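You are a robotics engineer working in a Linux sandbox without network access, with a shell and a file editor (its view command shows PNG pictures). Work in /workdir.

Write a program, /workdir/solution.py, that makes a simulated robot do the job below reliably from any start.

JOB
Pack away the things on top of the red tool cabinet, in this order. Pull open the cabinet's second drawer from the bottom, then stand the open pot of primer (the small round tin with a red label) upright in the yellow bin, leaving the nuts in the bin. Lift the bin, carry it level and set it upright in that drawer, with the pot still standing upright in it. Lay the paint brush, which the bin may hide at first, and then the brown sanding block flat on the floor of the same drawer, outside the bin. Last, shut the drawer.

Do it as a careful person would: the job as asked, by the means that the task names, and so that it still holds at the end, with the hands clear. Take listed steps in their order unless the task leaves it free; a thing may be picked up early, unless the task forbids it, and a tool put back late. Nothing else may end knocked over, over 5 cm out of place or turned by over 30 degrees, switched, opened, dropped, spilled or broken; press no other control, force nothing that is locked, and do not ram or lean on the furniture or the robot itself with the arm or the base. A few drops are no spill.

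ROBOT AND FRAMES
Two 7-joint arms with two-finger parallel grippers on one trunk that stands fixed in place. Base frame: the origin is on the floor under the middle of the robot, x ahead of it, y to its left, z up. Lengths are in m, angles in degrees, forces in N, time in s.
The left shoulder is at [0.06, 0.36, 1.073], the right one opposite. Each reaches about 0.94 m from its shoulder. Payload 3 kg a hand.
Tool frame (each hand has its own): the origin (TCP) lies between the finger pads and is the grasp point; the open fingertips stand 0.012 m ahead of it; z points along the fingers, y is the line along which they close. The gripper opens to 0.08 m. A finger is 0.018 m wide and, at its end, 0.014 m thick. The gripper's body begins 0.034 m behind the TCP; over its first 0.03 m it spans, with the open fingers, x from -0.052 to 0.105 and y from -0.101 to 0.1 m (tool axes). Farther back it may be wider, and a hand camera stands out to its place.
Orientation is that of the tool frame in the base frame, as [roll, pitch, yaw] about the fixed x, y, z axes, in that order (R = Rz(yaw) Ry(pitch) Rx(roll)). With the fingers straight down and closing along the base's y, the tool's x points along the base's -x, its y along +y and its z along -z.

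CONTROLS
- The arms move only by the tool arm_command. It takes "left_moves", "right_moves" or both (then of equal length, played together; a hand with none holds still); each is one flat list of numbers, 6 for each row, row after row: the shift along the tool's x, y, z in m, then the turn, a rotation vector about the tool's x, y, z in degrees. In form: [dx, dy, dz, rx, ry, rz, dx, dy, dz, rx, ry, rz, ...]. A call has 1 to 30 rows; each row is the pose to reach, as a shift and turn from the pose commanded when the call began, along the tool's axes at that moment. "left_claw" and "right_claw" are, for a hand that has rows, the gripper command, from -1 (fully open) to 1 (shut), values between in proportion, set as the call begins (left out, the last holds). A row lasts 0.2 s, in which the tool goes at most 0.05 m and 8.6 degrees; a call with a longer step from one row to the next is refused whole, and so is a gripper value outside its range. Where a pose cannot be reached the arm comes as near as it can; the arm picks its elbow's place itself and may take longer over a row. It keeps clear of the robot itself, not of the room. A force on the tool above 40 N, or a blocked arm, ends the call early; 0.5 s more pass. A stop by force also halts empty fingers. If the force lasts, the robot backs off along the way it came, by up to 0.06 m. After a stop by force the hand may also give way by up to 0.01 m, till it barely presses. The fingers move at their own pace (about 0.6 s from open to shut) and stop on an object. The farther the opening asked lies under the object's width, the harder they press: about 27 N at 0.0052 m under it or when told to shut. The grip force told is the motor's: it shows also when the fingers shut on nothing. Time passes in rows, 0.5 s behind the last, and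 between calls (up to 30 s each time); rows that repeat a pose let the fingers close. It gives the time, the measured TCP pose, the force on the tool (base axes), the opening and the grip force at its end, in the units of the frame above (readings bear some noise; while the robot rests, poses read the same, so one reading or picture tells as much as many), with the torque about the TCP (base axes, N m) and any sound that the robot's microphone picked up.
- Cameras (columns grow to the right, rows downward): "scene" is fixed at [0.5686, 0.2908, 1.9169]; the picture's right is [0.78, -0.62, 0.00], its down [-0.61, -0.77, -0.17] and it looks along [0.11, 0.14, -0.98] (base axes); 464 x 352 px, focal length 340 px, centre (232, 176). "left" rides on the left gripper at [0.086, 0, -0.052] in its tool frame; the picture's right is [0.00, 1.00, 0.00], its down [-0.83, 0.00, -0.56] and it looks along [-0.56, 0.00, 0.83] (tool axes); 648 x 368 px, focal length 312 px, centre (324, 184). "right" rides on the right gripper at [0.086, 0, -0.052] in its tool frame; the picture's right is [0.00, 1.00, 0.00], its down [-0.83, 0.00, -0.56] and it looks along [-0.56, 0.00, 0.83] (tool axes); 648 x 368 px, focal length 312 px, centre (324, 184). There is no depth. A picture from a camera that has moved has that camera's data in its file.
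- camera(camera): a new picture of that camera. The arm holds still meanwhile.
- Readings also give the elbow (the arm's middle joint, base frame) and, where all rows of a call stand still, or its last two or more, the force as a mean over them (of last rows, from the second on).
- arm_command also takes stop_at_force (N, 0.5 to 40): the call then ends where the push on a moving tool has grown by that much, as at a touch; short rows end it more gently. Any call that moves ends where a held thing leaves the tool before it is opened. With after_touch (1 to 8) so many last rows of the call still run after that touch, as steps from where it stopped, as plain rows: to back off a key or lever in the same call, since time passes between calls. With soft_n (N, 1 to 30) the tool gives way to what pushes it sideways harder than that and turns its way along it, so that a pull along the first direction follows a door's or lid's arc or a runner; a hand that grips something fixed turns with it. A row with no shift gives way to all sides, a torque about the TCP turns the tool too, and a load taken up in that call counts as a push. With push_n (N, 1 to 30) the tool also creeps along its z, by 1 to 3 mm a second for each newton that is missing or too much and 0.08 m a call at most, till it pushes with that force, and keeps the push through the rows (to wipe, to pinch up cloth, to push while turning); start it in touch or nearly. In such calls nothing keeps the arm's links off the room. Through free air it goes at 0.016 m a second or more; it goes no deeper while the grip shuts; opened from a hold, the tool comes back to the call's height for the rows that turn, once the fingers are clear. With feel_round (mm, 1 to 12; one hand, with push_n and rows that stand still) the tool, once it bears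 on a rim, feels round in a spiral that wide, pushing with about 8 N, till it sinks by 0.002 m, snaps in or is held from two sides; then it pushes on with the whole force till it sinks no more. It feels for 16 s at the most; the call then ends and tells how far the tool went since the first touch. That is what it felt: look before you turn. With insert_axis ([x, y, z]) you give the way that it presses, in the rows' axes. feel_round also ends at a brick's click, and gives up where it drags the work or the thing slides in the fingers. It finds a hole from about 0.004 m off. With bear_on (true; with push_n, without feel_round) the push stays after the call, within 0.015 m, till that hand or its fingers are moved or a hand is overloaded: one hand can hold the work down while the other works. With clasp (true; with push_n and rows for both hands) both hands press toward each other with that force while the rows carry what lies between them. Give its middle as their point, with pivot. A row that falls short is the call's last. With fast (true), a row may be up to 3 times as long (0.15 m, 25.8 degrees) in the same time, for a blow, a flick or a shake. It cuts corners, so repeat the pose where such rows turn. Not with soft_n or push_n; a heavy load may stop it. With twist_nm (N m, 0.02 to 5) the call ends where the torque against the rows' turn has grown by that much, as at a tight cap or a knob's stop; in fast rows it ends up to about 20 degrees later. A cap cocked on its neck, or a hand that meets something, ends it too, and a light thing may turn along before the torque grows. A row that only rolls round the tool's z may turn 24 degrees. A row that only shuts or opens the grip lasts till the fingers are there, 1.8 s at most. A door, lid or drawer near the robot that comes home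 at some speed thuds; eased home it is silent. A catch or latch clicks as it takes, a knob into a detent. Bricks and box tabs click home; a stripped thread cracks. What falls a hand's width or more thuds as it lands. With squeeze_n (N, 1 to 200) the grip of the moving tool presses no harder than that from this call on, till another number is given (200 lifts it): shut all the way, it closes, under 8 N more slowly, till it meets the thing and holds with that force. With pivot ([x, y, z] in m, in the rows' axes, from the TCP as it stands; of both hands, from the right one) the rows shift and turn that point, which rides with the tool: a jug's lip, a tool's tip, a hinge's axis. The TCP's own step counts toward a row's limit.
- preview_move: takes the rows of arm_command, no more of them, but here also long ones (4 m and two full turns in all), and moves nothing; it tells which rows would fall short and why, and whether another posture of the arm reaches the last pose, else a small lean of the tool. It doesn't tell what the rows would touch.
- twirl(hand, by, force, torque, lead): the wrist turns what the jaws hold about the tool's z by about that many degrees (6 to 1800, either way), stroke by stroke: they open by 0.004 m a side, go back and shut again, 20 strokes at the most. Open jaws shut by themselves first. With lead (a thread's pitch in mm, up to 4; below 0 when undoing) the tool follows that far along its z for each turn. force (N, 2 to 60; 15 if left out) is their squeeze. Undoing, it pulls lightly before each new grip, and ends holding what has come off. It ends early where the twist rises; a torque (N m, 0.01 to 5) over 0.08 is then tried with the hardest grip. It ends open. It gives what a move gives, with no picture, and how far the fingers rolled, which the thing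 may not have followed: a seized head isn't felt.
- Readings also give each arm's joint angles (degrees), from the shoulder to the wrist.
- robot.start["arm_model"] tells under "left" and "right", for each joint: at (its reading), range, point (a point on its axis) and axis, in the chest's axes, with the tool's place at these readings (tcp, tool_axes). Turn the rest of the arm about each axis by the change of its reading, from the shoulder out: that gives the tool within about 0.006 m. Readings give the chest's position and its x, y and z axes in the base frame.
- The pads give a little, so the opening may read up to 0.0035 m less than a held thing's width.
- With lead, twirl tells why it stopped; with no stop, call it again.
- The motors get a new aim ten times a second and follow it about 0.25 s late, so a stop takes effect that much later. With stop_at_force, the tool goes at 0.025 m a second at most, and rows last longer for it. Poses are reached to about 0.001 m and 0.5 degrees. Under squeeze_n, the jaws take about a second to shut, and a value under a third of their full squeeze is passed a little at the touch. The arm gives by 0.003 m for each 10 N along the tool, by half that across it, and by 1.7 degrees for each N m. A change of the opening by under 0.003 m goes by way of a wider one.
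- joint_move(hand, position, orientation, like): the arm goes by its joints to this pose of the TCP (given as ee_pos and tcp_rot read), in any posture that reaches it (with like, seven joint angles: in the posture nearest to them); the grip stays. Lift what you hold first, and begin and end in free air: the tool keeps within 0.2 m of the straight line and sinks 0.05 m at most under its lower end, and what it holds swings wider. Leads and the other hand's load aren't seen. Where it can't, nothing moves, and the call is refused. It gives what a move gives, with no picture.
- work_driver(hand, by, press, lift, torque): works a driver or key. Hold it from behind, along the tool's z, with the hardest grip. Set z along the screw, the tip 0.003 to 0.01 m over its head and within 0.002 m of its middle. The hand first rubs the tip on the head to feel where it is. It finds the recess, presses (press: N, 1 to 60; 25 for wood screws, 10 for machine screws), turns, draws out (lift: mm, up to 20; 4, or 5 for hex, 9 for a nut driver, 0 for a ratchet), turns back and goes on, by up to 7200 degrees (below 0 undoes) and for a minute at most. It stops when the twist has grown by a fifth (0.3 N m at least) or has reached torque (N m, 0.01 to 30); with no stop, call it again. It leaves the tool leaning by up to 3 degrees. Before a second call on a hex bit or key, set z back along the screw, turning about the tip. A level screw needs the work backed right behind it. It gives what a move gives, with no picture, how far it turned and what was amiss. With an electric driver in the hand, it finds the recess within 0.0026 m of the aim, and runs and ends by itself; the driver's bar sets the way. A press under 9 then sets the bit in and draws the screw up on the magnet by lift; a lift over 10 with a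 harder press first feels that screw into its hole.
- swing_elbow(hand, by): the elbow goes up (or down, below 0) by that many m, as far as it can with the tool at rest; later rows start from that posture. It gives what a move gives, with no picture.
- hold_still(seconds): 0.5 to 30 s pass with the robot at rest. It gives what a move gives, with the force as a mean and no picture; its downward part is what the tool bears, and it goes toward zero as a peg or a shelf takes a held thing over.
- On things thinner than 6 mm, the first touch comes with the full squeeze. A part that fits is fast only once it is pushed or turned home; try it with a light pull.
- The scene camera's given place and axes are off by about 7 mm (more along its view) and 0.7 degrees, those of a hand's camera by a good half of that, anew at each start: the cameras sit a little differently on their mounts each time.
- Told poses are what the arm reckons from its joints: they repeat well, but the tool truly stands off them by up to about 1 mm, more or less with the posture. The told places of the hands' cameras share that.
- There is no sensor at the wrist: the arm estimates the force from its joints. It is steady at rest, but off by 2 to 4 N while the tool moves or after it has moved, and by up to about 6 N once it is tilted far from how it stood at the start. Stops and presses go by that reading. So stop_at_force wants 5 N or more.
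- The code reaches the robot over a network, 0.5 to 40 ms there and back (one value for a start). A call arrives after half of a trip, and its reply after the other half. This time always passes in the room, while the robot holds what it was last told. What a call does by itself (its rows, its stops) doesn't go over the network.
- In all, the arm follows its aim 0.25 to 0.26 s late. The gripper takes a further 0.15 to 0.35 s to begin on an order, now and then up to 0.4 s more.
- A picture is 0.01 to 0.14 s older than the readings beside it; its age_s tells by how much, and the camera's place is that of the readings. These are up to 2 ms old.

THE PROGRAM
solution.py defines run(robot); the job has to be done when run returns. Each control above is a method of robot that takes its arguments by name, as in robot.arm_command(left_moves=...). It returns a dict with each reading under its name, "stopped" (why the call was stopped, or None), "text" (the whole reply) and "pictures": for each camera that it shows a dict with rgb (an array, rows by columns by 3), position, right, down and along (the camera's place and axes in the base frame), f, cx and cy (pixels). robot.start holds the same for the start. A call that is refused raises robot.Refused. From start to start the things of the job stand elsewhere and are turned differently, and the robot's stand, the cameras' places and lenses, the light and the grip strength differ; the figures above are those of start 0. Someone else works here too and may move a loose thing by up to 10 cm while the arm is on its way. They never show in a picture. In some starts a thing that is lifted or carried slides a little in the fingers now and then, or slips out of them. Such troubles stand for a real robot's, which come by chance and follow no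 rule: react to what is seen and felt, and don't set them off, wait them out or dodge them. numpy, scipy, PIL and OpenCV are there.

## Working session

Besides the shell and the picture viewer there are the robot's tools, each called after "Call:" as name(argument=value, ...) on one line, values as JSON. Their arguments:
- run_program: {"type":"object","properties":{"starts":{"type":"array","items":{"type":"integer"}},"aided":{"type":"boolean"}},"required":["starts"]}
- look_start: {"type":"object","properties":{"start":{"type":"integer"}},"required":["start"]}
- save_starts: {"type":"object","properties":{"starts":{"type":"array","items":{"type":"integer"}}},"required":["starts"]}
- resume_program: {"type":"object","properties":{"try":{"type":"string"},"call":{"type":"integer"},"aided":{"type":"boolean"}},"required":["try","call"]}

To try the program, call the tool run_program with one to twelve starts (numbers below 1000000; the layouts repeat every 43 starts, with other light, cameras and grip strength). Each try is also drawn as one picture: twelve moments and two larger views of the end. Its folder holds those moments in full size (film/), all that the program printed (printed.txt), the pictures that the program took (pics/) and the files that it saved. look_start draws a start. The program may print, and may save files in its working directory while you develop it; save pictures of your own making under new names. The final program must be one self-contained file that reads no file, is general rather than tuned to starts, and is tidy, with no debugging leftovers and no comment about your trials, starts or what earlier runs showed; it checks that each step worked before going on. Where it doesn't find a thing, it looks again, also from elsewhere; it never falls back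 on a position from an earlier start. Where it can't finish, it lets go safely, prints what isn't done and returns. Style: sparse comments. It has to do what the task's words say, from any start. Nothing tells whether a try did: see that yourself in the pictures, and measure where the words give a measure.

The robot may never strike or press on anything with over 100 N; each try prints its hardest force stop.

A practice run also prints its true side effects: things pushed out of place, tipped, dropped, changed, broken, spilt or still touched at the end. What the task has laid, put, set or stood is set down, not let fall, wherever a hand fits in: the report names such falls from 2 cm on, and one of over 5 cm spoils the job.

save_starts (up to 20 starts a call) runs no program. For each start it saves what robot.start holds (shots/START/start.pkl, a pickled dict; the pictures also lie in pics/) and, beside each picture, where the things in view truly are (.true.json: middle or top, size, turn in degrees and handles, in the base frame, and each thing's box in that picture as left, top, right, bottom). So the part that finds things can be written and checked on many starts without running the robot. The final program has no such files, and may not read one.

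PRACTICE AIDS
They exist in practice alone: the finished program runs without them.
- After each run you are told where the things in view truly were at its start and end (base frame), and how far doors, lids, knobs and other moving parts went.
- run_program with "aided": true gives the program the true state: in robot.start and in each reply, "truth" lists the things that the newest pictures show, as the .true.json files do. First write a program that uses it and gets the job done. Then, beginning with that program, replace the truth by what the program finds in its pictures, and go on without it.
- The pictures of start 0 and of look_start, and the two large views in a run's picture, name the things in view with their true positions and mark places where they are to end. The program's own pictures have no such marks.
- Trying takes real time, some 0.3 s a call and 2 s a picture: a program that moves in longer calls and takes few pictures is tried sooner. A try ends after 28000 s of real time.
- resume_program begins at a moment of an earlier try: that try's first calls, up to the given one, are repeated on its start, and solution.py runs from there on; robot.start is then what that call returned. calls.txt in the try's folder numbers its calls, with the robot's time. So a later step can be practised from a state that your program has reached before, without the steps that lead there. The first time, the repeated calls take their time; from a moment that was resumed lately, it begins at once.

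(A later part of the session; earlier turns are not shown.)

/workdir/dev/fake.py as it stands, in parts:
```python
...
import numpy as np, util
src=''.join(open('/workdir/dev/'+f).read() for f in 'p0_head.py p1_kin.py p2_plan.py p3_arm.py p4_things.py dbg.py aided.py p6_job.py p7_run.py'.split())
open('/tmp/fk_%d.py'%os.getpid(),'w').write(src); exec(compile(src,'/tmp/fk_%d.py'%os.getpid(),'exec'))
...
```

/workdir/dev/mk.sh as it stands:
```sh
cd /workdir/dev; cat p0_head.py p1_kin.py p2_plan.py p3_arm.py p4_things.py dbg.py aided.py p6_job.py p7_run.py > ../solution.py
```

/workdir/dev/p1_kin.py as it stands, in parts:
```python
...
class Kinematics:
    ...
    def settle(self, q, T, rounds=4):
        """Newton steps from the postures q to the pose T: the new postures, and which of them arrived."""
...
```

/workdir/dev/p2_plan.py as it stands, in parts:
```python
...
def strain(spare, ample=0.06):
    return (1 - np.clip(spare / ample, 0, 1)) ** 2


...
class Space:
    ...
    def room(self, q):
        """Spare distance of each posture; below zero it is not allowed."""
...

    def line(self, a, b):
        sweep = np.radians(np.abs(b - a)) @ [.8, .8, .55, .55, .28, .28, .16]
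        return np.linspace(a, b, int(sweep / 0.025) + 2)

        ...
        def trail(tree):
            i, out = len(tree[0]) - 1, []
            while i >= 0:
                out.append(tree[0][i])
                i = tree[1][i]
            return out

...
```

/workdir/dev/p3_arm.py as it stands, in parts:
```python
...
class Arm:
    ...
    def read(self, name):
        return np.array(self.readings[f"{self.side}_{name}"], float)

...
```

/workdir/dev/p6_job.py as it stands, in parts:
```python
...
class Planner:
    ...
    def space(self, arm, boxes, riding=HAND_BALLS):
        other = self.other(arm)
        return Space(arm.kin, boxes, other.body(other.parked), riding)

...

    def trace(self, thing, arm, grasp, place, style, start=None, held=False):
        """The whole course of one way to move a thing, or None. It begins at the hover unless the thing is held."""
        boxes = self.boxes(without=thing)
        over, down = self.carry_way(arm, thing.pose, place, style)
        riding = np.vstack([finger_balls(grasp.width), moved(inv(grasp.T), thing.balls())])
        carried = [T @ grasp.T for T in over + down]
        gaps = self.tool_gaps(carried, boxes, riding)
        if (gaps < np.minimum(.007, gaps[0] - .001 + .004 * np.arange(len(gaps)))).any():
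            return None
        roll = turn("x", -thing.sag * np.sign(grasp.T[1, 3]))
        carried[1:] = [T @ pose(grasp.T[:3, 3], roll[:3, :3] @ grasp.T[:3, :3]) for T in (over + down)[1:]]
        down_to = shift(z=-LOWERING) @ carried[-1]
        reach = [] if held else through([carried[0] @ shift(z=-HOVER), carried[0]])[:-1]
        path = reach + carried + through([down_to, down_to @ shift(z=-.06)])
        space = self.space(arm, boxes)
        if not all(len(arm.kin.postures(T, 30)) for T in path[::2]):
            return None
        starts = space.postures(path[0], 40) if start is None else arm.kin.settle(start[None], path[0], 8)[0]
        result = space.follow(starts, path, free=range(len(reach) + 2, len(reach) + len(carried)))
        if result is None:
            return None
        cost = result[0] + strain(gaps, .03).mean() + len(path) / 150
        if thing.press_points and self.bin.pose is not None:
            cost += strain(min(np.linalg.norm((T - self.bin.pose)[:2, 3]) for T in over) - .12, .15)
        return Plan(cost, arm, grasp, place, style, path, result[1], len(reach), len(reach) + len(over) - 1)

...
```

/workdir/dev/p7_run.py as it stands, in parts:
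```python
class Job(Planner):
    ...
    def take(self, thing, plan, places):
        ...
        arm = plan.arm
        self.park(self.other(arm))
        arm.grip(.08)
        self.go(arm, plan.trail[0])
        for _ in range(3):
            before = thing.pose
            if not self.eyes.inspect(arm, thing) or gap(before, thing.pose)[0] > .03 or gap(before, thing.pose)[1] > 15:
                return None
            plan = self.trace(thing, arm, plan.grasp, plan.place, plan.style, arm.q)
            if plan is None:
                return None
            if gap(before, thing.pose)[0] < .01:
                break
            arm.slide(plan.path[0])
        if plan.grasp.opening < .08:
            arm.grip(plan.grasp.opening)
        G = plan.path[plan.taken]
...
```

```bash
cd /workdir/dev; grep -v '^  #' /tmp/fake_14.txt | grep -v NOTE | cut -c1-200
```

```text
SURVEY out 0.000 true 0.000
SURVEY out 0.160 true 0.160
SURVEY out 0.365 true 0.365
PLAN bin left cost 0.53 grasp [ 0.    -0.07   0.105] tilt -0 place [0.17 0.18 0.96] 90 (0.035, 0.02, 0.0, 0.0) 17 cpu 6
SURVEY out 0.365 true 0.365
PLAN pot left cost 1.36 grasp [ 0.048 -0.013  0.067] tilt 45 place [ 0.14 -0.03  0.96] 135 (0.035, 0.02, 0.0, 0.0) 20 cpu 9
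SURVEY out 0.365 true 0.365
PLAN pot left cost 0.93 grasp [-0.035 -0.035  0.067] tilt 10 place [0.17  0.18  0.972] -120 (0.145, 0.02, 0.0, 0.0) 39 cpu 14
SURVEY out 0.365 true 0.365
PLAN bin left cost 0.64 grasp [0.    0.07  0.105] tilt -0 place [-0.163 -0.19   0.366] -0 (0.035, 0.02, 0.0, 0.0) 48 cpu 16
SURVEY out 0.365 true 0.365
PLAN brush left cost 1.95 grasp [-0.075  0.     0.014] tilt -0 place [-0.162  0.17   0.366] -0 (0.06, 0.02, -360.0, 0.0) 58 cpu 21
SURVEY out 0.365 true 0.365
PLAN brush left cost 1.95 grasp [-0.075  0.     0.014] tilt -0 place [-0.162  0.17   0.366] -0 (0.06, 0.02, -360.0, 0.0) 58 cpu 28
SURVEY out 0.365 true 0.365
PLAN brush left cost 1.95 grasp [-0.075  0.     0.014] tilt -0 place [-0.162  0.17   0.366] -0 (0.06, 0.02, -360.0, 0.0) 58 cpu 33
SURVEY out 0.365 true 0.365
PLAN brush left cost 1.95 grasp [-0.075  0.     0.014] tilt -0 place [-0.162  0.17   0.366] -0 (0.06, 0.02, -360.0, 0.0) 58 cpu 41
SURVEY out 0.365 true 0.365
PLAN brush left cost 1.95 grasp [-0.075  0.     0.014] tilt -0 place [-0.162  0.17   0.366] -0 (0.06, 0.02, -360.0, 0.0) 58 cpu 49
SURVEY out 0.365 true 0.365
PLAN brush left cost 1.95 grasp [-0.075  0.     0.014] tilt -0 place [-0.162  0.17   0.366] -0 (0.06, 0.02, -360.0, 0.0) 58 cpu 55
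SURVEY out 0.365 true 0.365
PLAN brush left cost 1.95 grasp [-0.075  0.     0.014] tilt -0 place [-0.162  0.17   0.366] -0 (0.06, 0.02, -360.0, 0.0) 58 cpu 60
SURVEY out 0.365 true 0.365
PLAN brush left cost 1.95 grasp [-0.075  0.     0.014] tilt -0 place [-0.162  0.17   0.366] -0 (0.06, 0.02, -360.0, 0.0) 58 cpu 67
SURVEY out 0.365 true 0.365
```

```bash
cd /workdir/dev; python - <<'E'
s=open('p2_plan.py').read()
s=s.replace("""    def line(self, a, b):""","""    def retrace(self, trail, path):
        \"\"\"The same as follow, by bending the trail of a path that was nearly the same.\"\"\"
        guide = trail[np.linspace(0, len(trail) - 1, len(path)).round().astype(int)]
        q, arrived = map(np.concatenate, zip(*(self.kin.settle(g[None], T, 6) for g, T in zip(guide, path))))
        spare = self.room(q)
        return (strain(spare).mean(), q) if arrived.all() and spare.min() > -.003 else None

    def line(self, a, b):""")
open('p2_plan.py','w').write(s)
s=open('p6_job.py').read()
s=s.replace("def trace(self, thing, arm, grasp, place, style, start=None, held=False):","def trace(self, thing, arm, grasp, place, style, start=None, held=False, guide=None):")
s=s.replace("""        if result is None:
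            return None
        cost = result""","""        if result is None and guide is not None:
            result = space.retrace(guide, path)
        if result is None:
            return None
        cost = result""")
open('p6_job.py','w').write(s)
s=open('p7_run.py').read()
s=s.replace("plan = self.trace(thing, arm, plan.grasp, plan.place, plan.style, arm.q)","plan = self.trace(thing, arm, plan.grasp, plan.place, plan.style, arm.q, guide=plan.trail)")
open('p7_run.py','w').write(s)
E
timeout 570 python fake.py 14 25; sh mk.sh
```

```text
14: ok calls 306 clock 384 cpu 53 room 0.003 plans 6 drags 0 short 0 outs ['0.365'] end 0.000
25: ok calls 319 clock 399 cpu 82 room -0.000 plans 5 drags 1 short 0 outs ['0.351'] end 0.000
```

Call:
run_program(starts=[0,2,8,14,23,27], aided=true)

```text
start 0: the program ran to its end; ended at 392 s after 268 calls; force stops 0; side effects: none; picture: runs/018_start0/film.png
truly, at the start (base frame, m): fifth tool cabinet drawer middle [0.682, 0.399, 0.433], slid to 0.0 (shut 0.0, open 0.375); primer pot middle [0.947, 0.402, 0.997], turned -55.0 degrees; nut bin top [0.643, 0.395, 0.964], turned 41.0 degrees; nut bin middle [0.643, 0.395, 1.022], turned 41.0 degrees; paint brush middle [0.793, 0.643, 0.968], turned -46.0 degrees; sanding block middle [0.561, 0.606, 0.975], turned 178.0 degrees; nut middle [0.629, 0.475, 0.968], turned -98.0 degrees
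truly, at the end (base frame, m): fifth tool cabinet drawer middle [0.682, 0.399, 0.433], slid to -0.0 (shut 0.0, open 0.375)
truly, parts that move: fifth tool cabinet drawer slides from 0 (shut) to 375 (open) mm: 0 at the start, 0 to 369 on the way, -0 at the end; top tool cabinet drawer slides from 0 (shut) to 375 (open) mm: 0 at the start, 0 to 0 on the way, 0 at the end; second tool cabinet drawer slides from 0 (shut) to 375 (open) mm: 0 at the start, 0 to 0 on the way, 0 at the end; third tool cabinet drawer slides from 0 (shut) to 375 (open) mm: 0 at the start, 0 to 0 on the way, 0 at the end; fourth tool cabinet drawer slides from 0 (shut) to 375 (open) mm: 0 at the start, 0 to 0 on the way, 0 at the end; bottom tool cabinet drawer slides from 0 (shut) to 375 (open) mm: 0 at the start, 0 to 0 on the way, 0 at the end
] w0.0 21.9 q[25, 55, 18, 126, -90, 32, -124] 
  #252 368.1 l joint dq 1.8 p[0.313, -0.007, 0.602] F[0.3, 0.8, -0.2] T[-0.18, -0.26, -0.07] w0.0 21.2 q[14, 62, 31, 122, -95, 34, -158] 
  #253 369.6 l joint dq 2.1 p[0.283, -0.0, 0.552] F[-0.7, -0.3, -0.1] T[0.1, -0.33, 0.06] w0.0 21.1 q[14, 71, 30, 118, -102, 34, -187] 
  NOTE push pot [0.592, 0.033, 0.415] 143.0 tilt 0 in hand [-0.23  -0.195  0.158] pot tilt 0
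  #255 376.1 l arm_c moves=30 p[0.49, 0.208, 0.548] F[-4.3, -1.0, -1.4] T[-0.25, -0.54, -0.21] w0.0 20.9 q[13, 64, 12, 114, -111, 49, -188] 
  #256 378.2 l arm_c moves=7 p[0.54, 0.258, 0.546] F[-4.8, -1.3, -1.6] T[-0.05, -0.48, -0.12] w0.0 21.7 q[14, 67, 7, 109, -112, 52, -189] 
  #257 380.5 l arm_c moves=8 stop_at_force=18 p[0.558, 0.276, 0.547] F[-3.4, -0.2, 0.8] T[-0.02, -0.45, -0.03] w0.0 21.5 q[12, 67, 6, 108, -115, 51, -190] stopped in row 8 (left hand): the force on the tool changed by as much as was asked; the commanded pose now lies on the row's line, as far along as the tool got heard: click
  #258 381.4 l arm_c moves=2 p[0.541, 0.258, 0.547] F[-1.1, 1.1, -2.5] T[-0.05, -0.56, -0.11] w0.0 22.0 q[14, 66, 8, 110, -113, 52, -189] 
  #259 382.9 l joint dq 0.4 p[0.585, 0.199, 0.65] F[-1.8, 2.4, -1.7] T[-0.12, -0.33, -0.4] w0.0 20.6 q[16, 55, 12, 114, -108, 59, -168] 
  #260 383.8 l joint dq 1.2 p[0.602, 0.195, 0.7] F[-0.5, 1.6, -2.5] T[-0.03, -0.39, -0.16] w0.0 20.9 q[18, 49, 11, 115, -104, 60, -162] 
  #261 384.8 l joint dq 0.4 p[0.618, 0.194, 0.801] F[-2.0, 1.4, -1.7] T[-0.06, -0.47, -0.28] w0.0 21.3 q[18, 37, 12, 119, -96, 66, -150] 
  #262 385.9 l joint dq 1.1 p[0.614, 0.197, 0.896] F[-2.1, 1.0, -2.7] T[0.02, -0.44, -0.27] w0.0 21.1 q[19, 26, 14, 122, -87, 71, -136] 
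  #263 386.6 l joint dq 1.5 p[0.612, 0.199, 0.911] F[-1.6, 1.0, -1.2] T[-0.28, -0.44, -0.14] w0.0 21.6 q[19, 24, 14, 123, -85, 71, -135] 
  #264 388.0 l joint dq 5.3 p[0.553, 0.248, 1.06] F[-2.1, 1.5, -2.4] T[-0.07, -0.53, -0.2] w0.0 21.2 q[17, 0, 15, 130, -64, 78, -116] 
  #265 389.4 l joint dq 1.6 p[0.448, 0.281, 1.148] F[-1.1, 2.1, -2.0] T[-0.13, -0.4, -0.12] w0.0 21.4 q[23, -23, 8, 137, -42, 85, -98] 
  #266 390.8 l joint dq 0.2 p[0.332, 0.288, 1.187] F[-0.6, 0.0, -1.8] T[0.13, -0.39, -0.25] w0.0 20.6 q[27, -47, 3, 143, -21, 93, -78] 
  #267 392.2 l joint dq 0.3 p[0.218, 0.268, 1.2] F[1.0, 1.3, -0.5] T[-0.07, -0.15, -0.03] w0.0 21.2 q[30, -70, 0, 150, 0, 100, -60] 
SURVEY out 0.000 true -0.000
  MOVED pot [0.005 0.004 0.   ] 0 tilt 0
  MOVED bin [0.004 0.004 0.   ] 0 tilt 0

start 2: the program ran to its end; ended at 446 s after 304 calls; force stops 1, the hardest at 40 N; side effects: none; picture: runs/018_start2/film.png
truly, at the start (base frame, m): fifth tool cabinet drawer middle [0.715, -0.3, 0.433], slid to 0.0 (shut 0.0, open 0.375); primer pot middle [0.658, -0.543, 0.997], turned 53.0 degrees; nut bin top [0.71, -0.3, 0.964], turned -180.0 degrees; nut bin middle [0.71, -0.3, 1.022], turned -180.0 degrees; paint brush middle [0.942, -0.131, 0.968], turned 65.0 degrees; sanding block middle [0.802, -0.089, 0.975], turned -53.0 degrees
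truly, at the end (base frame, m): fifth tool cabinet drawer middle [0.715, -0.3, 0.433], slid to -0.0 (shut 0.0, open 0.375); nut bin middle [0.771, -0.105, 0.429], turned 90.0 degrees; sanding block middle [0.767, -0.346, 0.381], turned -90.0 degrees
truly, parts that move: fifth tool cabinet drawer slides from 0 (shut) to 375 (open) mm: 0 at the start, 0 to 369.1 on the way, -0 at the end; top tool cabinet drawer slides from 0 (shut) to 375 (open) mm: 0 at the start, 0 to 0 on the way, 0 at the end; fourth tool cabinet drawer slides from 0 (shut) to 375 (open) mm: 0 at the start, 0 to 0 on the way, 0 at the end; third tool cabinet drawer slides from 0 (shut) to 375 (open) mm: 0 at the start, 0 to 0 on the way, 0 at the end; second tool cabinet drawer slides from 0 (shut) to 375 (open) mm: 0 at the start, 0 to 0 on the way, 0 at the end; bottom tool cabinet drawer slides from 0 (shut) to 375 (open) mm: 0 at the start, 0 to 0 on the way, 0 at the end; right steel cupboard door turns from 0 (shut) to 105 (open) degrees: 0 at the start, 0 to 0 on the way, 0 at the end
.34, 0.1] w0.0 30.7 q[39, 68, 6, 110, -136, -3, -177] 
  #288 420.8 r joint dq 1.5 p[0.256, -0.1, 0.554] F[3.2, 0.2, -0.6] T[0.0, 0.58, -0.06] w0.0 31.0 q[40, 65, 0, 115, -140, -8, -180] 
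  NOTE push pot [0.499, -0.107, 0.415] 24.0 tilt 0 in hand [-0.26  -0.006  0.104] pot tilt 0
  #290 426.9 r arm_c moves=28 p[0.515, -0.099, 0.547] F[1.8, -5.1, -2.7] T[0.13, -0.08, 0.46] w0.0 30.7 q[48, 68, -11, 107, -139, 37, -175] 
  #291 429.4 r arm_c moves=8 stop_at_force=18 p[0.541, -0.099, 0.546] F[3.6, -3.7, -1.8] T[0.05, 0.06, 0.24] w0.0 31.2 q[46, 69, -11, 102, -140, 34, -177] stopped in row 8 (right hand): the force on the tool changed by as much as was asked; the commanded pose now lies on the row's line, as far along as the tool got heard: click
  #292 430.3 r arm_c moves=2 p[0.516, -0.1, 0.546] F[4.8, -3.4, -2.6] T[0.01, 0.12, 0.3] w0.0 30.8 q[48, 68, -11, 106, -139, 37, -175] 
  #293 431.4 r joint dq 1.4 p[0.509, -0.086, 0.546] F[3.5, -5.2, -3.0] T[0.2, -0.14, 0.61] w0.0 31.0 q[50, 68, -11, 106, -139, 37, -172] 
  #294 432.6 r joint dq 2.4 p[0.537, 0.017, 0.646] F[3.3, -4.1, -3.7] T[0.05, -0.11, 0.41] w0.0 30.9 q[46, 56, -3, 107, -135, 39, -152] 
  #295 433.9 r joint dq 1.2 p[0.559, 0.098, 0.775] F[3.3, -4.2, -2.0] T[-0.01, 0.11, 0.43] w0.0 31.0 q[41, 44, 6, 108, -131, 43, -132] 
  #296 435.1 r joint dq 0.4 p[0.568, 0.152, 0.919] F[3.6, -4.5, -1.5] T[-0.05, 0.09, 0.41] w0.0 30.9 q[35, 33, 17, 108, -128, 47, -113] 
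  #297 437.1 r joint dq 1.3 p[0.645, 0.013, 1.042] F[5.4, -5.8, -2.5] T[-0.18, -0.09, 0.63] w0.0 30.2 q[27, 19, 15, 114, -110, 55, -89] 
  #298 438.4 r joint dq 0.1 p[0.654, -0.148, 1.139] F[7.0, -7.8, -2.0] T[-0.17, -0.07, 0.29] w0.0 31.3 q[21, 4, 12, 120, -91, 62, -64] 
  #299 439.7 r joint dq 2.4 p[0.601, -0.296, 1.204] F[7.0, -6.4, -1.7] T[-0.14, 0.33, -0.31] w0.0 31.0 q[16, -11, 7, 126, -73, 70, -39] 
  #300 441.8 r joint dq 0.3 p[0.507, -0.401, 1.232] F[7.2, -5.2, -0.4] T[0.19, 0.47, -0.38] w0.0 30.4 q[6, -26, 7, 132, -55, 77, -14] 
  #301 443.1 r joint dq 0.6 p[0.399, -0.452, 1.231] F[5.3, -4.7, 0.2] T[0.3, 0.38, -0.32] w0.0 30.8 q[-1, -41, 5, 138, -36, 84, 10] 
  #302 444.4 r joint dq 0.7 p[0.305, -0.448, 1.216] F[3.7, -2.2, 0.4] T[0.22, 0.48, -0.13] w0.0 30.0 q[-8, -55, 3, 144, -18, 92, 35] 
  #303 445.8 r joint dq 1.1 p[0.237, -0.407, 1.2] F[3.0, -0.5, 0.4] T[0.08, 0.45, 0.06] w0.0 30.9 q[-16, -70, 1, 150, 0, 100, 59] 
SURVEY out 0.000 true -0.000
  MOVED bin [0.007 0.    0.   ] 0 tilt 0
  MOVED sanding block [0.005 0.    0.   ] 0 tilt 0

start 8: the program crashed; ended at 179 s after 123 calls; force stops 0; side effects: nut bin is still touched; picture: runs/018_start8/film.png
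truly, at the start (base frame, m): fifth tool cabinet drawer middle [0.665, -0.1, 0.433], slid to 0.0 (shut 0.0, open 0.375); primer pot middle [0.877, -0.331, 0.997], turned -147.0 degrees; nut bin top [0.66, -0.1, 0.964], turned -180.0 degrees; nut bin middle [0.66, -0.1, 1.022], turned -180.0 degrees; paint brush middle [0.892, -0.108, 0.968], turned 56.0 degrees; sanding block middle [0.736, 0.17, 0.975], turned 95.0 degrees; nut middle [0.657, -0.092, 0.968], turned 42.0 degrees; nut middle [0.617, -0.038, 0.968], turned 30.0 degrees; nut middle [0.699, -0.08, 0.968], turned 14.0 degrees; nut middle [0.66, -0.048, 0.968], turned 1.0 degrees; nut middle [0.707, -0.051, 0.968], turned 51.0 degrees; top tool cabinet drawer middle [0.671, -0.1, 0.872], slid to 0.0 (shut 0.0, open 0.375)
truly, at the end (base frame, m): fifth tool cabinet drawer middle [0.31, -0.1, 0.433], slid to 0.3546 (shut 0.0, open 0.375); primer pot middle [0.346, -0.292, 0.832], turned 111.0 degrees; nut bin middle [0.347, -0.292, 0.846], turned 105.0 degrees; fifth tool cabinet drawer inside top [0.406, -0.1, 0.366], turned -90.0 degrees; paint brush middle [0.892, -0.108, 0.968], turned 56.0 degrees; sanding block middle [0.736, 0.17, 0.975], turned 95.0 degrees; nut middle [0.305, -0.264, 0.794], turned -21.0 degrees; nut middle [0.394, -0.231, 0.795], turned -44.0 degrees; nut middle [0.267, -0.266, 0.795], turned -34.0 degrees; nut middle [0.277, -0.3, 0.792], turned -58.0 degrees; nut middle [0.283, -0.353, 0.788], turned -34.0 degrees; top tool cabinet drawer middle [0.671, -0.1, 0.872], slid to 0.0 (shut 0.0, open 0.375); second tool cabinet drawer middle [0.671, -0.1, 0.779], slid to 0.0 (shut 0.0, open 0.375); third tool cabinet drawer middle [0.671, -0.1, 0.685], slid to 0.0 (shut 0.0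, open 0.375)
truly, parts that move: fifth tool cabinet drawer slides from 0 (shut) to 375 (open) mm: 0 at the start, 0 to 354.6 on the way, 354.6 at the end; top tool cabinet drawer slides from 0 (shut) to 375 (open) mm: 0 at the start, 0 to 0 on the way, 0 at the end; second tool cabinet drawer slides from 0 (shut) to 375 (open) mm: 0 at the start, 0 to 0 on the way, 0 at the end; right steel cupboard door turns from 0 (shut) to 105 (open) degrees: 0 at the start, 0 to 0 on the way, 0 at the end; fourth tool cabinet drawer slides from 0 (shut) to 375 (open) mm: 0 at the start, 0 to 0 on the way, 0 at the end; third tool cabinet drawer slides from 0 (shut) to 375 (open) mm: 0 at the start, 0 to 0 on the way, 0 at the end; bottom tool cabinet drawer slides from 0 (shut) to 375 (open) mm: 0 at the start, 0 to 0 on the way, 0 at the end
^^
Refused: it found no way there; nothing moved

During handling of the above exception, another exception occurred:

Traceback (most recent call last):
  File "solution.py", line 488, in step
    return self.call("joint_move", hand=self.side, position=T[:3, 3].tolist(), like=q.tolist(),
           ~~~~~~~~~^^^^^^^^^^^^^^^^^^^^^^^^^^^^^^^^^^^^^^^^^^^^^^^^^^^^^^^^^^^^^^^^^^^^^^^^^^^
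  File "solution.py", line 461, in call
    reply = getattr(self.robot, control)(**arguments)
Refused: it found no way there; nothing moved

During handling of the above exception, another exception occurred:

Traceback (most recent call last):
  File "solution.py", line 1266, in run
    Job(robot).work()
    ~~~~~~~~~~~~~~~^^
  File "solution.py", line 1260, in work
    self.bring(thing, "drawer")
    ~~~~~~~~~~^^^^^^^^^^^^^^^^^
  File "solution.py", line 1243, in bring
    self.deliver(moving, plan)
    ~~~~~~~~~~~~^^^^^^^^^^^^^^
  File "solution.py", line 1200, in deliver
    stopped = arm.carry(space, plan.path[start:plan.over + 1], plan.trail[start:plan.over + 1])
  File "solution.py", line 522, in carry
    stopped, j = self.step(self.kin.settle(trail[j][None], path[j])[0][0]), j + 1
                 ~~~~~~~~~^^^^^^^^^^^^^^^^^^^^^^^^^^^^^^^^^^^^^^^^^^^^^^^^
  File "solution.py", line 494, in step
    return self.step((self.q + q) / 2, depth + 1) or self.step(q, depth + 1)
           ~~~~~~~~~^^^^^^^^^^^^^^^^^^^^^^^^^^^^^
  File "solution.py", line 494, in step
    return self.step((self.q + q) / 2, depth + 1) or self.step(q, depth + 1)
           ~~~~~~~~~^^^^^^^^^^^^^^^^^^^^^^^^^^^^^
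  File "solution.py", line 493, in step
    raise Trouble(f"the {self.side} arm refused a move: {refusal}")
<run_path>.Trouble: the right arm refused a move: it found no way there; nothing moved

start 14: the program ran to its end; ended at 542 s after 347 calls; force stops 1, the hardest at 40 N; side effects: primer pot tipped; nut bin tipped; bin nut tipped; bin nut tipped; bin nut tipped; bin nut tipped; picture: runs/018_start14/film.png
truly, at the start (base frame, m): fifth tool cabinet drawer middle [0.682, 0.258, 0.433], slid to 0.0 (shut 0.0, open 0.375); primer pot middle [0.962, 0.162, 0.997], turned 105.0 degrees; nut bin top [0.679, 0.255, 0.964], turned -135.0 degrees; nut bin middle [0.679, 0.255, 1.022], turned -135.0 degrees; paint brush middle [0.835, 0.474, 0.968], turned -43.0 degrees; sanding block middle [0.642, 0.591, 0.975], turned -100.0 degrees; nut middle [0.643, 0.291, 0.968], turned 46.0 degrees; nut middle [0.678, 0.322, 0.968], turned 96.0 degrees; nut middle [0.605, 0.268, 0.968], turned 75.0 degrees; nut middle [0.693, 0.296, 0.968], turned 59.0 degrees; nut middle [0.671, 0.258, 0.968], turned 87.0 degrees; nut middle [0.64, 0.231, 0.968], turned 93.0 degrees; nut middle [0.699, 0.175, 0.968], turned 86.0 degrees; nut middle [0.721, 0.257, 0.968], turned 71.0 degrees; nut middle [0.678, 0.207, 0.968], turned 99.0 degrees; nut middle [0.709, 0.233, 0.968], turned 87.0 degrees
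truly, at the end (base frame, m): fifth tool cabinet drawer middle [0.682, 0.258, 0.433], slid to -0.0 (shut 0.0, open 0.375); nut bin middle [0.775, 0.262, 0.44], turned -177.0 degrees; paint brush middle [0.563, 0.375, 0.374], turned -13.0 degrees; sanding block middle [0.643, 0.461, 0.381], turned -105.0 degrees
truly, parts that move: fifth tool cabinet drawer slides from 0 (shut) to 375 (open) mm: 0 at the start, 0 to 374.5 on the way, -0 at the end; top tool cabinet drawer slides from 0 (shut) to 375 (open) mm: 0 at the start, 0 to 0 on the way, -0 at the end; second tool cabinet drawer slides from 0 (shut) to 375 (open) mm: 0 at the start, 0 to 0 on the way, 0 at the end; third tool cabinet drawer slides from 0 (shut) to 375 (open) mm: 0 at the start, 0 to 0 on the way, 0 at the end; fourth tool cabinet drawer slides from 0 (shut) to 375 (open) mm: 0 at the start, 0 to 0 on the way, 0 at the end; bottom tool cabinet drawer slides from 0 (shut) to 375 (open) mm: 0 at the start, 0 to 0 on the way, 0 at the end
 0.569] F[1.3, 0.6, 0.9] T[0.1, -0.07, 0.11] w0.0 27.8 q[-2, 59, -2, 130, 136, 55, -13] 
  #332 518.9 r joint dq 0.6 p[0.417, -0.29, 0.542] F[1.7, -1.1, 1.2] T[0.08, -0.01, 0.08] w0.0 27.8 q[-3, 64, 1, 130, 140, 58, -13] 
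  NOTE push pot [0.515, -0.052, 0.42] -69.0 tilt 88 in hand [ 0.068 -0.099  0.258] pot tilt 88
  #334 525.5 r arm_c moves=30 p[0.625, -0.081, 0.54] F[-0.7, -3.3, -0.2] T[0.05, 0.1, 0.12] w0.0 27.9 q[7, 79, 13, 90, 146, 50, -4] 
  #335 527.6 r arm_c moves=8 p[0.682, -0.025, 0.54] F[0.3, -4.0, -2.8] T[0.07, -0.18, 0.05] w0.0 27.7 q[12, 88, 15, 70, 145, 46, 0] 
  #336 529.8 r arm_c moves=8 stop_at_force=18 p[0.702, -0.007, 0.54] F[-0.1, -3.5, 3.2] T[0.32, -0.22, 0.35] w0.0 28.1 q[15, 92, 15, 61, 144, 42, 3] stopped in row 8 (right hand): the force on the tool changed by as much as was asked; the commanded pose now lies on the row's line, as far along as the tool got heard: click
  #337 530.4 r arm_c moves=2 p[0.701, -0.007, 0.54] F[1.1, -0.3, 0.3] T[0.09, 0.08, 0.03] w0.014 0.0 q[15, 92, 15, 61, 144, 42, 3] stopped in row 1 (right hand): the force on the tool passed its limit at 40 N (the readings are from after the stop); the commanded pose is now the measured one
  #338 532.1 r joint dq 2.5 p[0.566, 0.067, 0.524] F[2.1, -0.3, -0.5] T[0.19, -0.15, 0.25] w0.0 0.1 q[21, 89, 14, 79, 144, 62, 16] 
  #339 533.2 r joint dq 2.3 p[0.555, 0.107, 0.655] F[1.2, 0.8, -1.0] T[0.29, -0.35, 0.11] w0.0 0.0 q[23, 73, 11, 93, 132, 74, 21] 
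  #340 534.4 r joint dq 0.4 p[0.506, 0.119, 0.78] F[0.3, 0.2, -0.1] T[0.31, -0.18, 0.37] w0.0 0.1 q[26, 57, 6, 107, 122, 87, 26] 
  #341 535.7 r joint dq 1.3 p[0.502, 0.086, 0.944] F[0.9, -0.3, 0.2] T[0.24, -0.21, 0.42] w0.0 0.1 q[21, 36, 6, 115, 101, 89, 22] 
  #342 537.1 r joint dq 1.3 p[0.464, 0.018, 1.064] F[-0.1, 1.3, -0.5] T[0.25, -0.11, 0.49] w0.0 0.1 q[19, 14, 2, 122, 80, 92, 18] 
  #343 538.5 r joint dq 3.1 p[0.407, -0.07, 1.136] F[-0.2, 1.1, -0.6] T[0.17, -0.12, 0.53] w0.0 0.0 q[16, -8, 0, 130, 59, 94, 14] 
  #344 539.9 r joint dq 0.2 p[0.347, -0.169, 1.171] F[0.8, 0.8, -0.4] T[0.01, -0.05, 0.41] w0.0 0.1 q[9, -30, 2, 137, 39, 97, 9] 
  #345 541.2 r joint dq 0.2 p[0.296, -0.267, 1.188] F[0.4, 0.7, 0.2] T[-0.09, 0.0, -0.02] w0.0 0.0 q[4, -50, 1, 144, 19, 98, 4] 
  #346 542.5 r joint dq 0.4 p[0.243, -0.361, 1.199] F[0.8, 1.0, -0.5] T[-0.11, -0.1, -0.06] w0.0 0.1 q[0, -70, 0, 150, 0, 100, 0] 
SURVEY out 0.000 true -0.000
  MOVED brush [0.004 0.004 0.   ] 1 tilt 179
  MOVED sanding block [0.003 0.004 0.   ] 1 tilt 0

start 23: the program crashed; ended at 174 s after 121 calls; force stops 0; side effects: nut bin is still touched; picture: runs/018_start23/film.png
truly, at the start (base frame, m): fifth tool cabinet drawer middle [0.715, -0.25, 0.433], slid to 0.0 (shut 0.0, open 0.375); primer pot middle [0.918, -0.506, 0.997], turned -28.0 degrees; nut bin top [0.721, -0.306, 0.964], turned -5.0 degrees; nut bin middle [0.721, -0.306, 1.022], turned -5.0 degrees; paint brush middle [0.945, -0.116, 0.968], turned 78.0 degrees; sanding block middle [0.709, 0.015, 0.975], turned -2.0 degrees; top tool cabinet drawer middle [0.721, -0.25, 0.872], slid to 0.0 (shut 0.0, open 0.375)
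truly, at the end (base frame, m): fifth tool cabinet drawer middle [0.347, -0.25, 0.433], slid to 0.3684 (shut 0.0, open 0.375); primer pot middle [0.393, -0.446, 0.836], turned -53.0 degrees; nut bin middle [0.393, -0.446, 0.85], turned -76.0 degrees; fifth tool cabinet drawer inside top [0.443, -0.25, 0.366], turned -90.0 degrees; paint brush middle [0.945, -0.116, 0.968], turned 78.0 degrees; sanding block middle [0.709, 0.015, 0.975], turned -2.0 degrees; nut middle [0.334, -0.412, 0.796], turned 155.0 degrees; nut middle [0.457, -0.381, 0.795], turned 145.0 degrees; nut middle [0.343, -0.458, 0.796], turned 105.0 degrees; nut middle [0.344, -0.502, 0.795], turned 135.0 degrees; top tool cabinet drawer middle [0.721, -0.25, 0.872], slid to 0.0 (shut 0.0, open 0.375); second tool cabinet drawer middle [0.721, -0.25, 0.779], slid to 0.0 (shut 0.0, open 0.375); third tool cabinet drawer middle [0.721, -0.25, 0.685], slid to 0.0 (shut 0.0, open 0.375)
truly, parts that move: fifth tool cabinet drawer slides from 0 (shut) to 375 (open) mm: 0 at the start, 0 to 368.4 on the way, 368.4 at the end; top tool cabinet drawer slides from 0 (shut) to 375 (open) mm: 0 at the start, 0 to 0 on the way, 0 at the end; second tool cabinet drawer slides from 0 (shut) to 375 (open) mm: 0 at the start, 0 to 0 on the way, 0 at the end; third tool cabinet drawer slides from 0 (shut) to 375 (open) mm: 0 at the start, 0 to 0 on the way, 0 at the end; fourth tool cabinet drawer slides from 0 (shut) to 375 (open) mm: 0 at the start, 0 to 0 on the way, 0 at the end; bottom tool cabinet drawer slides from 0 (shut) to 375 (open) mm: 0 at the start, 0 to 0 on the way, 0 at the end; right steel cupboard door turns from 0 (shut) to 105 (open) degrees: 0 at the start, 0 to 0 on the way, 0 at the end
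^^
Refused: it found no way there; nothing moved

During handling of the above exception, another exception occurred:

Traceback (most recent call last):
  File "solution.py", line 488, in step
    return self.call("joint_move", hand=self.side, position=T[:3, 3].tolist(), like=q.tolist(),
           ~~~~~~~~~^^^^^^^^^^^^^^^^^^^^^^^^^^^^^^^^^^^^^^^^^^^^^^^^^^^^^^^^^^^^^^^^^^^^^^^^^^^
  File "solution.py", line 461, in call
    reply = getattr(self.robot, control)(**arguments)
Refused: it found no way there; nothing moved

During handling of the above exception, another exception occurred:

Traceback (most recent call last):
  File "solution.py", line 1266, in run
    Job(robot).work()
    ~~~~~~~~~~~~~~~^^
  File "solution.py", line 1260, in work
    self.bring(thing, "drawer")
    ~~~~~~~~~~^^^^^^^^^^^^^^^^^
  File "solution.py", line 1243, in bring
    self.deliver(moving, plan)
    ~~~~~~~~~~~~^^^^^^^^^^^^^^
  File "solution.py", line 1200, in deliver
    stopped = arm.carry(space, plan.path[start:plan.over + 1], plan.trail[start:plan.over + 1])
  File "solution.py", line 522, in carry
    stopped, j = self.step(self.kin.settle(trail[j][None], path[j])[0][0]), j + 1
                 ~~~~~~~~~^^^^^^^^^^^^^^^^^^^^^^^^^^^^^^^^^^^^^^^^^^^^^^^^
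  File "solution.py", line 494, in step
    return self.step((self.q + q) / 2, depth + 1) or self.step(q, depth + 1)
           ~~~~~~~~~^^^^^^^^^^^^^^^^^^^^^^^^^^^^^
  File "solution.py", line 494, in step
    return self.step((self.q + q) / 2, depth + 1) or self.step(q, depth + 1)
           ~~~~~~~~~^^^^^^^^^^^^^^^^^^^^^^^^^^^^^
  File "solution.py", line 493, in step
    raise Trouble(f"the {self.side} arm refused a move: {refusal}")
<run_path>.Trouble: the right arm refused a move: it found no way there; nothing moved

start 27: the program ran to its end; ended at 478 s after 321 calls; force stops 2, the hardest at 40 N; side effects: none; picture: runs/018_start27/film.png
truly, at the start (base frame, m): fifth tool cabinet drawer middle [0.715, -0.25, 0.433], slid to 0.0 (shut 0.0, open 0.375); primer pot middle [0.724, -0.488, 0.997], turned -169.0 degrees; nut bin top [0.733, -0.283, 0.964], turned 68.0 degrees; nut bin middle [0.733, -0.283, 1.022], turned 68.0 degrees; paint brush middle [0.97, -0.253, 0.968], turned 107.0 degrees; sanding block middle [0.703, 0.019, 0.975], turned 138.0 degrees; nut middle [0.644, -0.296, 0.968], turned -71.0 degrees; nut middle [0.695, -0.302, 0.968], turned -86.0 degrees; nut middle [0.672, -0.25, 0.968], turned -96.0 degrees; nut middle [0.697, -0.274, 0.968], turned -70.0 degrees; nut middle [0.736, -0.326, 0.968], turned -98.0 degrees; nut middle [0.76, -0.344, 0.968], turned -61.0 degrees; nut middle [0.684, -0.218, 0.968], turned -71.0 degrees; nut middle [0.741, -0.283, 0.968], turned -70.0 degrees; nut middle [0.781, -0.302, 0.968], turned -111.0 degrees
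truly, at the end (base frame, m): fifth tool cabinet drawer middle [0.715, -0.25, 0.433], slid to -0.0 (shut 0.0, open 0.375); paint brush middle [0.769, -0.08, 0.374], turned 1.0 degrees
truly, parts that move: fifth tool cabinet drawer slides from 0 (shut) to 375 (open) mm: 0 at the start, 0 to 370.6 on the way, -0 at the end; top tool cabinet drawer slides from 0 (shut) to 375 (open) mm: 0 at the start, 0 to 0 on the way, 0 at the end; second tool cabinet drawer slides from 0 (shut) to 375 (open) mm: 0 at the start, 0 to 0 on the way, 0 at the end; third tool cabinet drawer slides from 0 (shut) to 375 (open) mm: 0 at the start, 0 to 0 on the way, 0 at the end; fourth tool cabinet drawer slides from 0 (shut) to 375 (open) mm: 0 at the start, 0 to 0 on the way, 0 at the end; bottom tool cabinet drawer slides from 0 (shut) to 375 (open) mm: 0 at the start, 0 to 0 on the way, 0 at the end; right steel cupboard door turns from 0 (shut) to 105 (open) degrees: 0 at the start, 0 to 0 on the way, 0 at the end; left steel cupboard door turns from 0 (shut) to 105 (open) degrees: 0 at the start, 0 to 0 on the way, 0 at the end
dq 4.2 p[0.26, -0.15, 0.554] F[-0.7, 0.5, 0.0] T[-0.26, -0.06, 0.14] w0.0 16.9 q[31, 65, 3, 118, -153, -4, -174] 
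  NOTE push pot [0.499, -0.443, 0.415] -119.0 tilt 0 in hand [-0.256 -0.293  0.103] pot tilt 0
  #306 458.9 r arm_c moves=29 p[0.514, -0.149, 0.547] F[-1.9, 2.0, -0.5] T[-0.23, 0.07, -0.19] w0.0 16.3 q[39, 66, -7, 112, -147, 43, -175] 
  #307 461.2 r arm_c moves=8 stop_at_force=18 p[0.54, -0.15, 0.546] F[-0.2, 1.7, 1.3] T[-0.12, 0.21, -0.22] w0.0 17.3 q[37, 67, -7, 108, -149, 39, -176] stopped in row 8 (right hand): the force on the tool changed by as much as was asked; the commanded pose now lies on the row's line, as far along as the tool got heard: click
  #308 462.1 r arm_c moves=2 p[0.516, -0.15, 0.546] F[3.1, 2.4, 1.3] T[-0.07, 0.55, -0.19] w0.0 17.0 q[39, 66, -7, 112, -148, 43, -174] 
  #309 464.2 r joint dq 1.2 p[0.524, -0.053, 0.6] F[1.0, 0.6, 1.6] T[-0.18, 0.23, -0.01] w0.0 16.9 q[38, 59, -1, 111, -148, 42, -163] 
  #310 465.2 r joint dq 2.6 p[0.526, 0.038, 0.67] F[0.7, 0.5, 1.5] T[0.03, 0.21, -0.09] w0.0 16.9 q[38, 52, 5, 110, -146, 42, -152] 
  #311 466.2 r joint dq 0.3 p[0.523, 0.125, 0.772] F[-0.4, 2.4, 0.5] T[-0.01, 0.32, -0.3] w0.0 16.2 q[34, 45, 16, 110, -145, 44, -142] 
  #312 467.2 r joint dq 2.0 p[0.506, 0.197, 0.883] F[0.4, 2.8, 2.1] T[-0.22, 0.31, -0.17] w0.0 16.7 q[34, 37, 22, 110, -144, 43, -128] 
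  #313 469.1 r joint dq 0.6 p[0.59, 0.102, 0.995] F[0.4, 2.0, 1.4] T[-0.13, 0.43, -0.06] w0.0 17.1 q[27, 24, 22, 115, -126, 51, -114] 
  #314 470.3 r joint dq 1.8 p[0.629, -0.022, 1.096] F[0.8, 2.7, 1.6] T[0.06, 0.51, -0.28] w0.0 16.8 q[22, 10, 20, 120, -108, 58, -97] 
  #315 471.4 r joint dq 1.8 p[0.618, -0.152, 1.174] F[1.0, 2.0, 1.6] T[0.05, 0.38, -0.41] w0.0 17.2 q[18, -3, 17, 125, -90, 65, -81] 
  #316 472.6 r joint dq 0.7 p[0.564, -0.27, 1.222] F[1.0, -0.1, 0.2] T[0.13, 0.24, -0.14] w0.0 16.7 q[15, -17, 13, 130, -72, 72, -65] 
  #317 473.7 r joint dq 0.7 p[0.483, -0.355, 1.238] F[0.9, -0.3, -0.4] T[-0.08, 0.24, -0.09] w0.0 16.5 q[13, -30, 8, 135, -54, 79, -48] 
  #318 475.6 r joint dq 0.4 p[0.393, -0.396, 1.231] F[2.0, -0.4, -0.4] T[-0.14, 0.18, -0.06] w0.0 16.8 q[8, -43, 6, 140, -36, 86, -32] 
  #319 476.8 r joint dq 0.7 p[0.31, -0.394, 1.213] F[1.0, -0.5, -0.1] T[0.21, 0.04, 0.05] w0.0 16.8 q[5, -57, 3, 145, -18, 93, -15] 
  #320 477.9 r joint dq 0.3 p[0.243, -0.36, 1.2] F[0.8, -0.1, 0.6] T[0.03, -0.02, 0.08] w0.0 17.0 q[0, -70, 0, 150, 0, 100, 0] 
SURVEY out 0.000 true -0.000
  MOVED brush [0.005 0.    0.   ] 1 tilt 0
```

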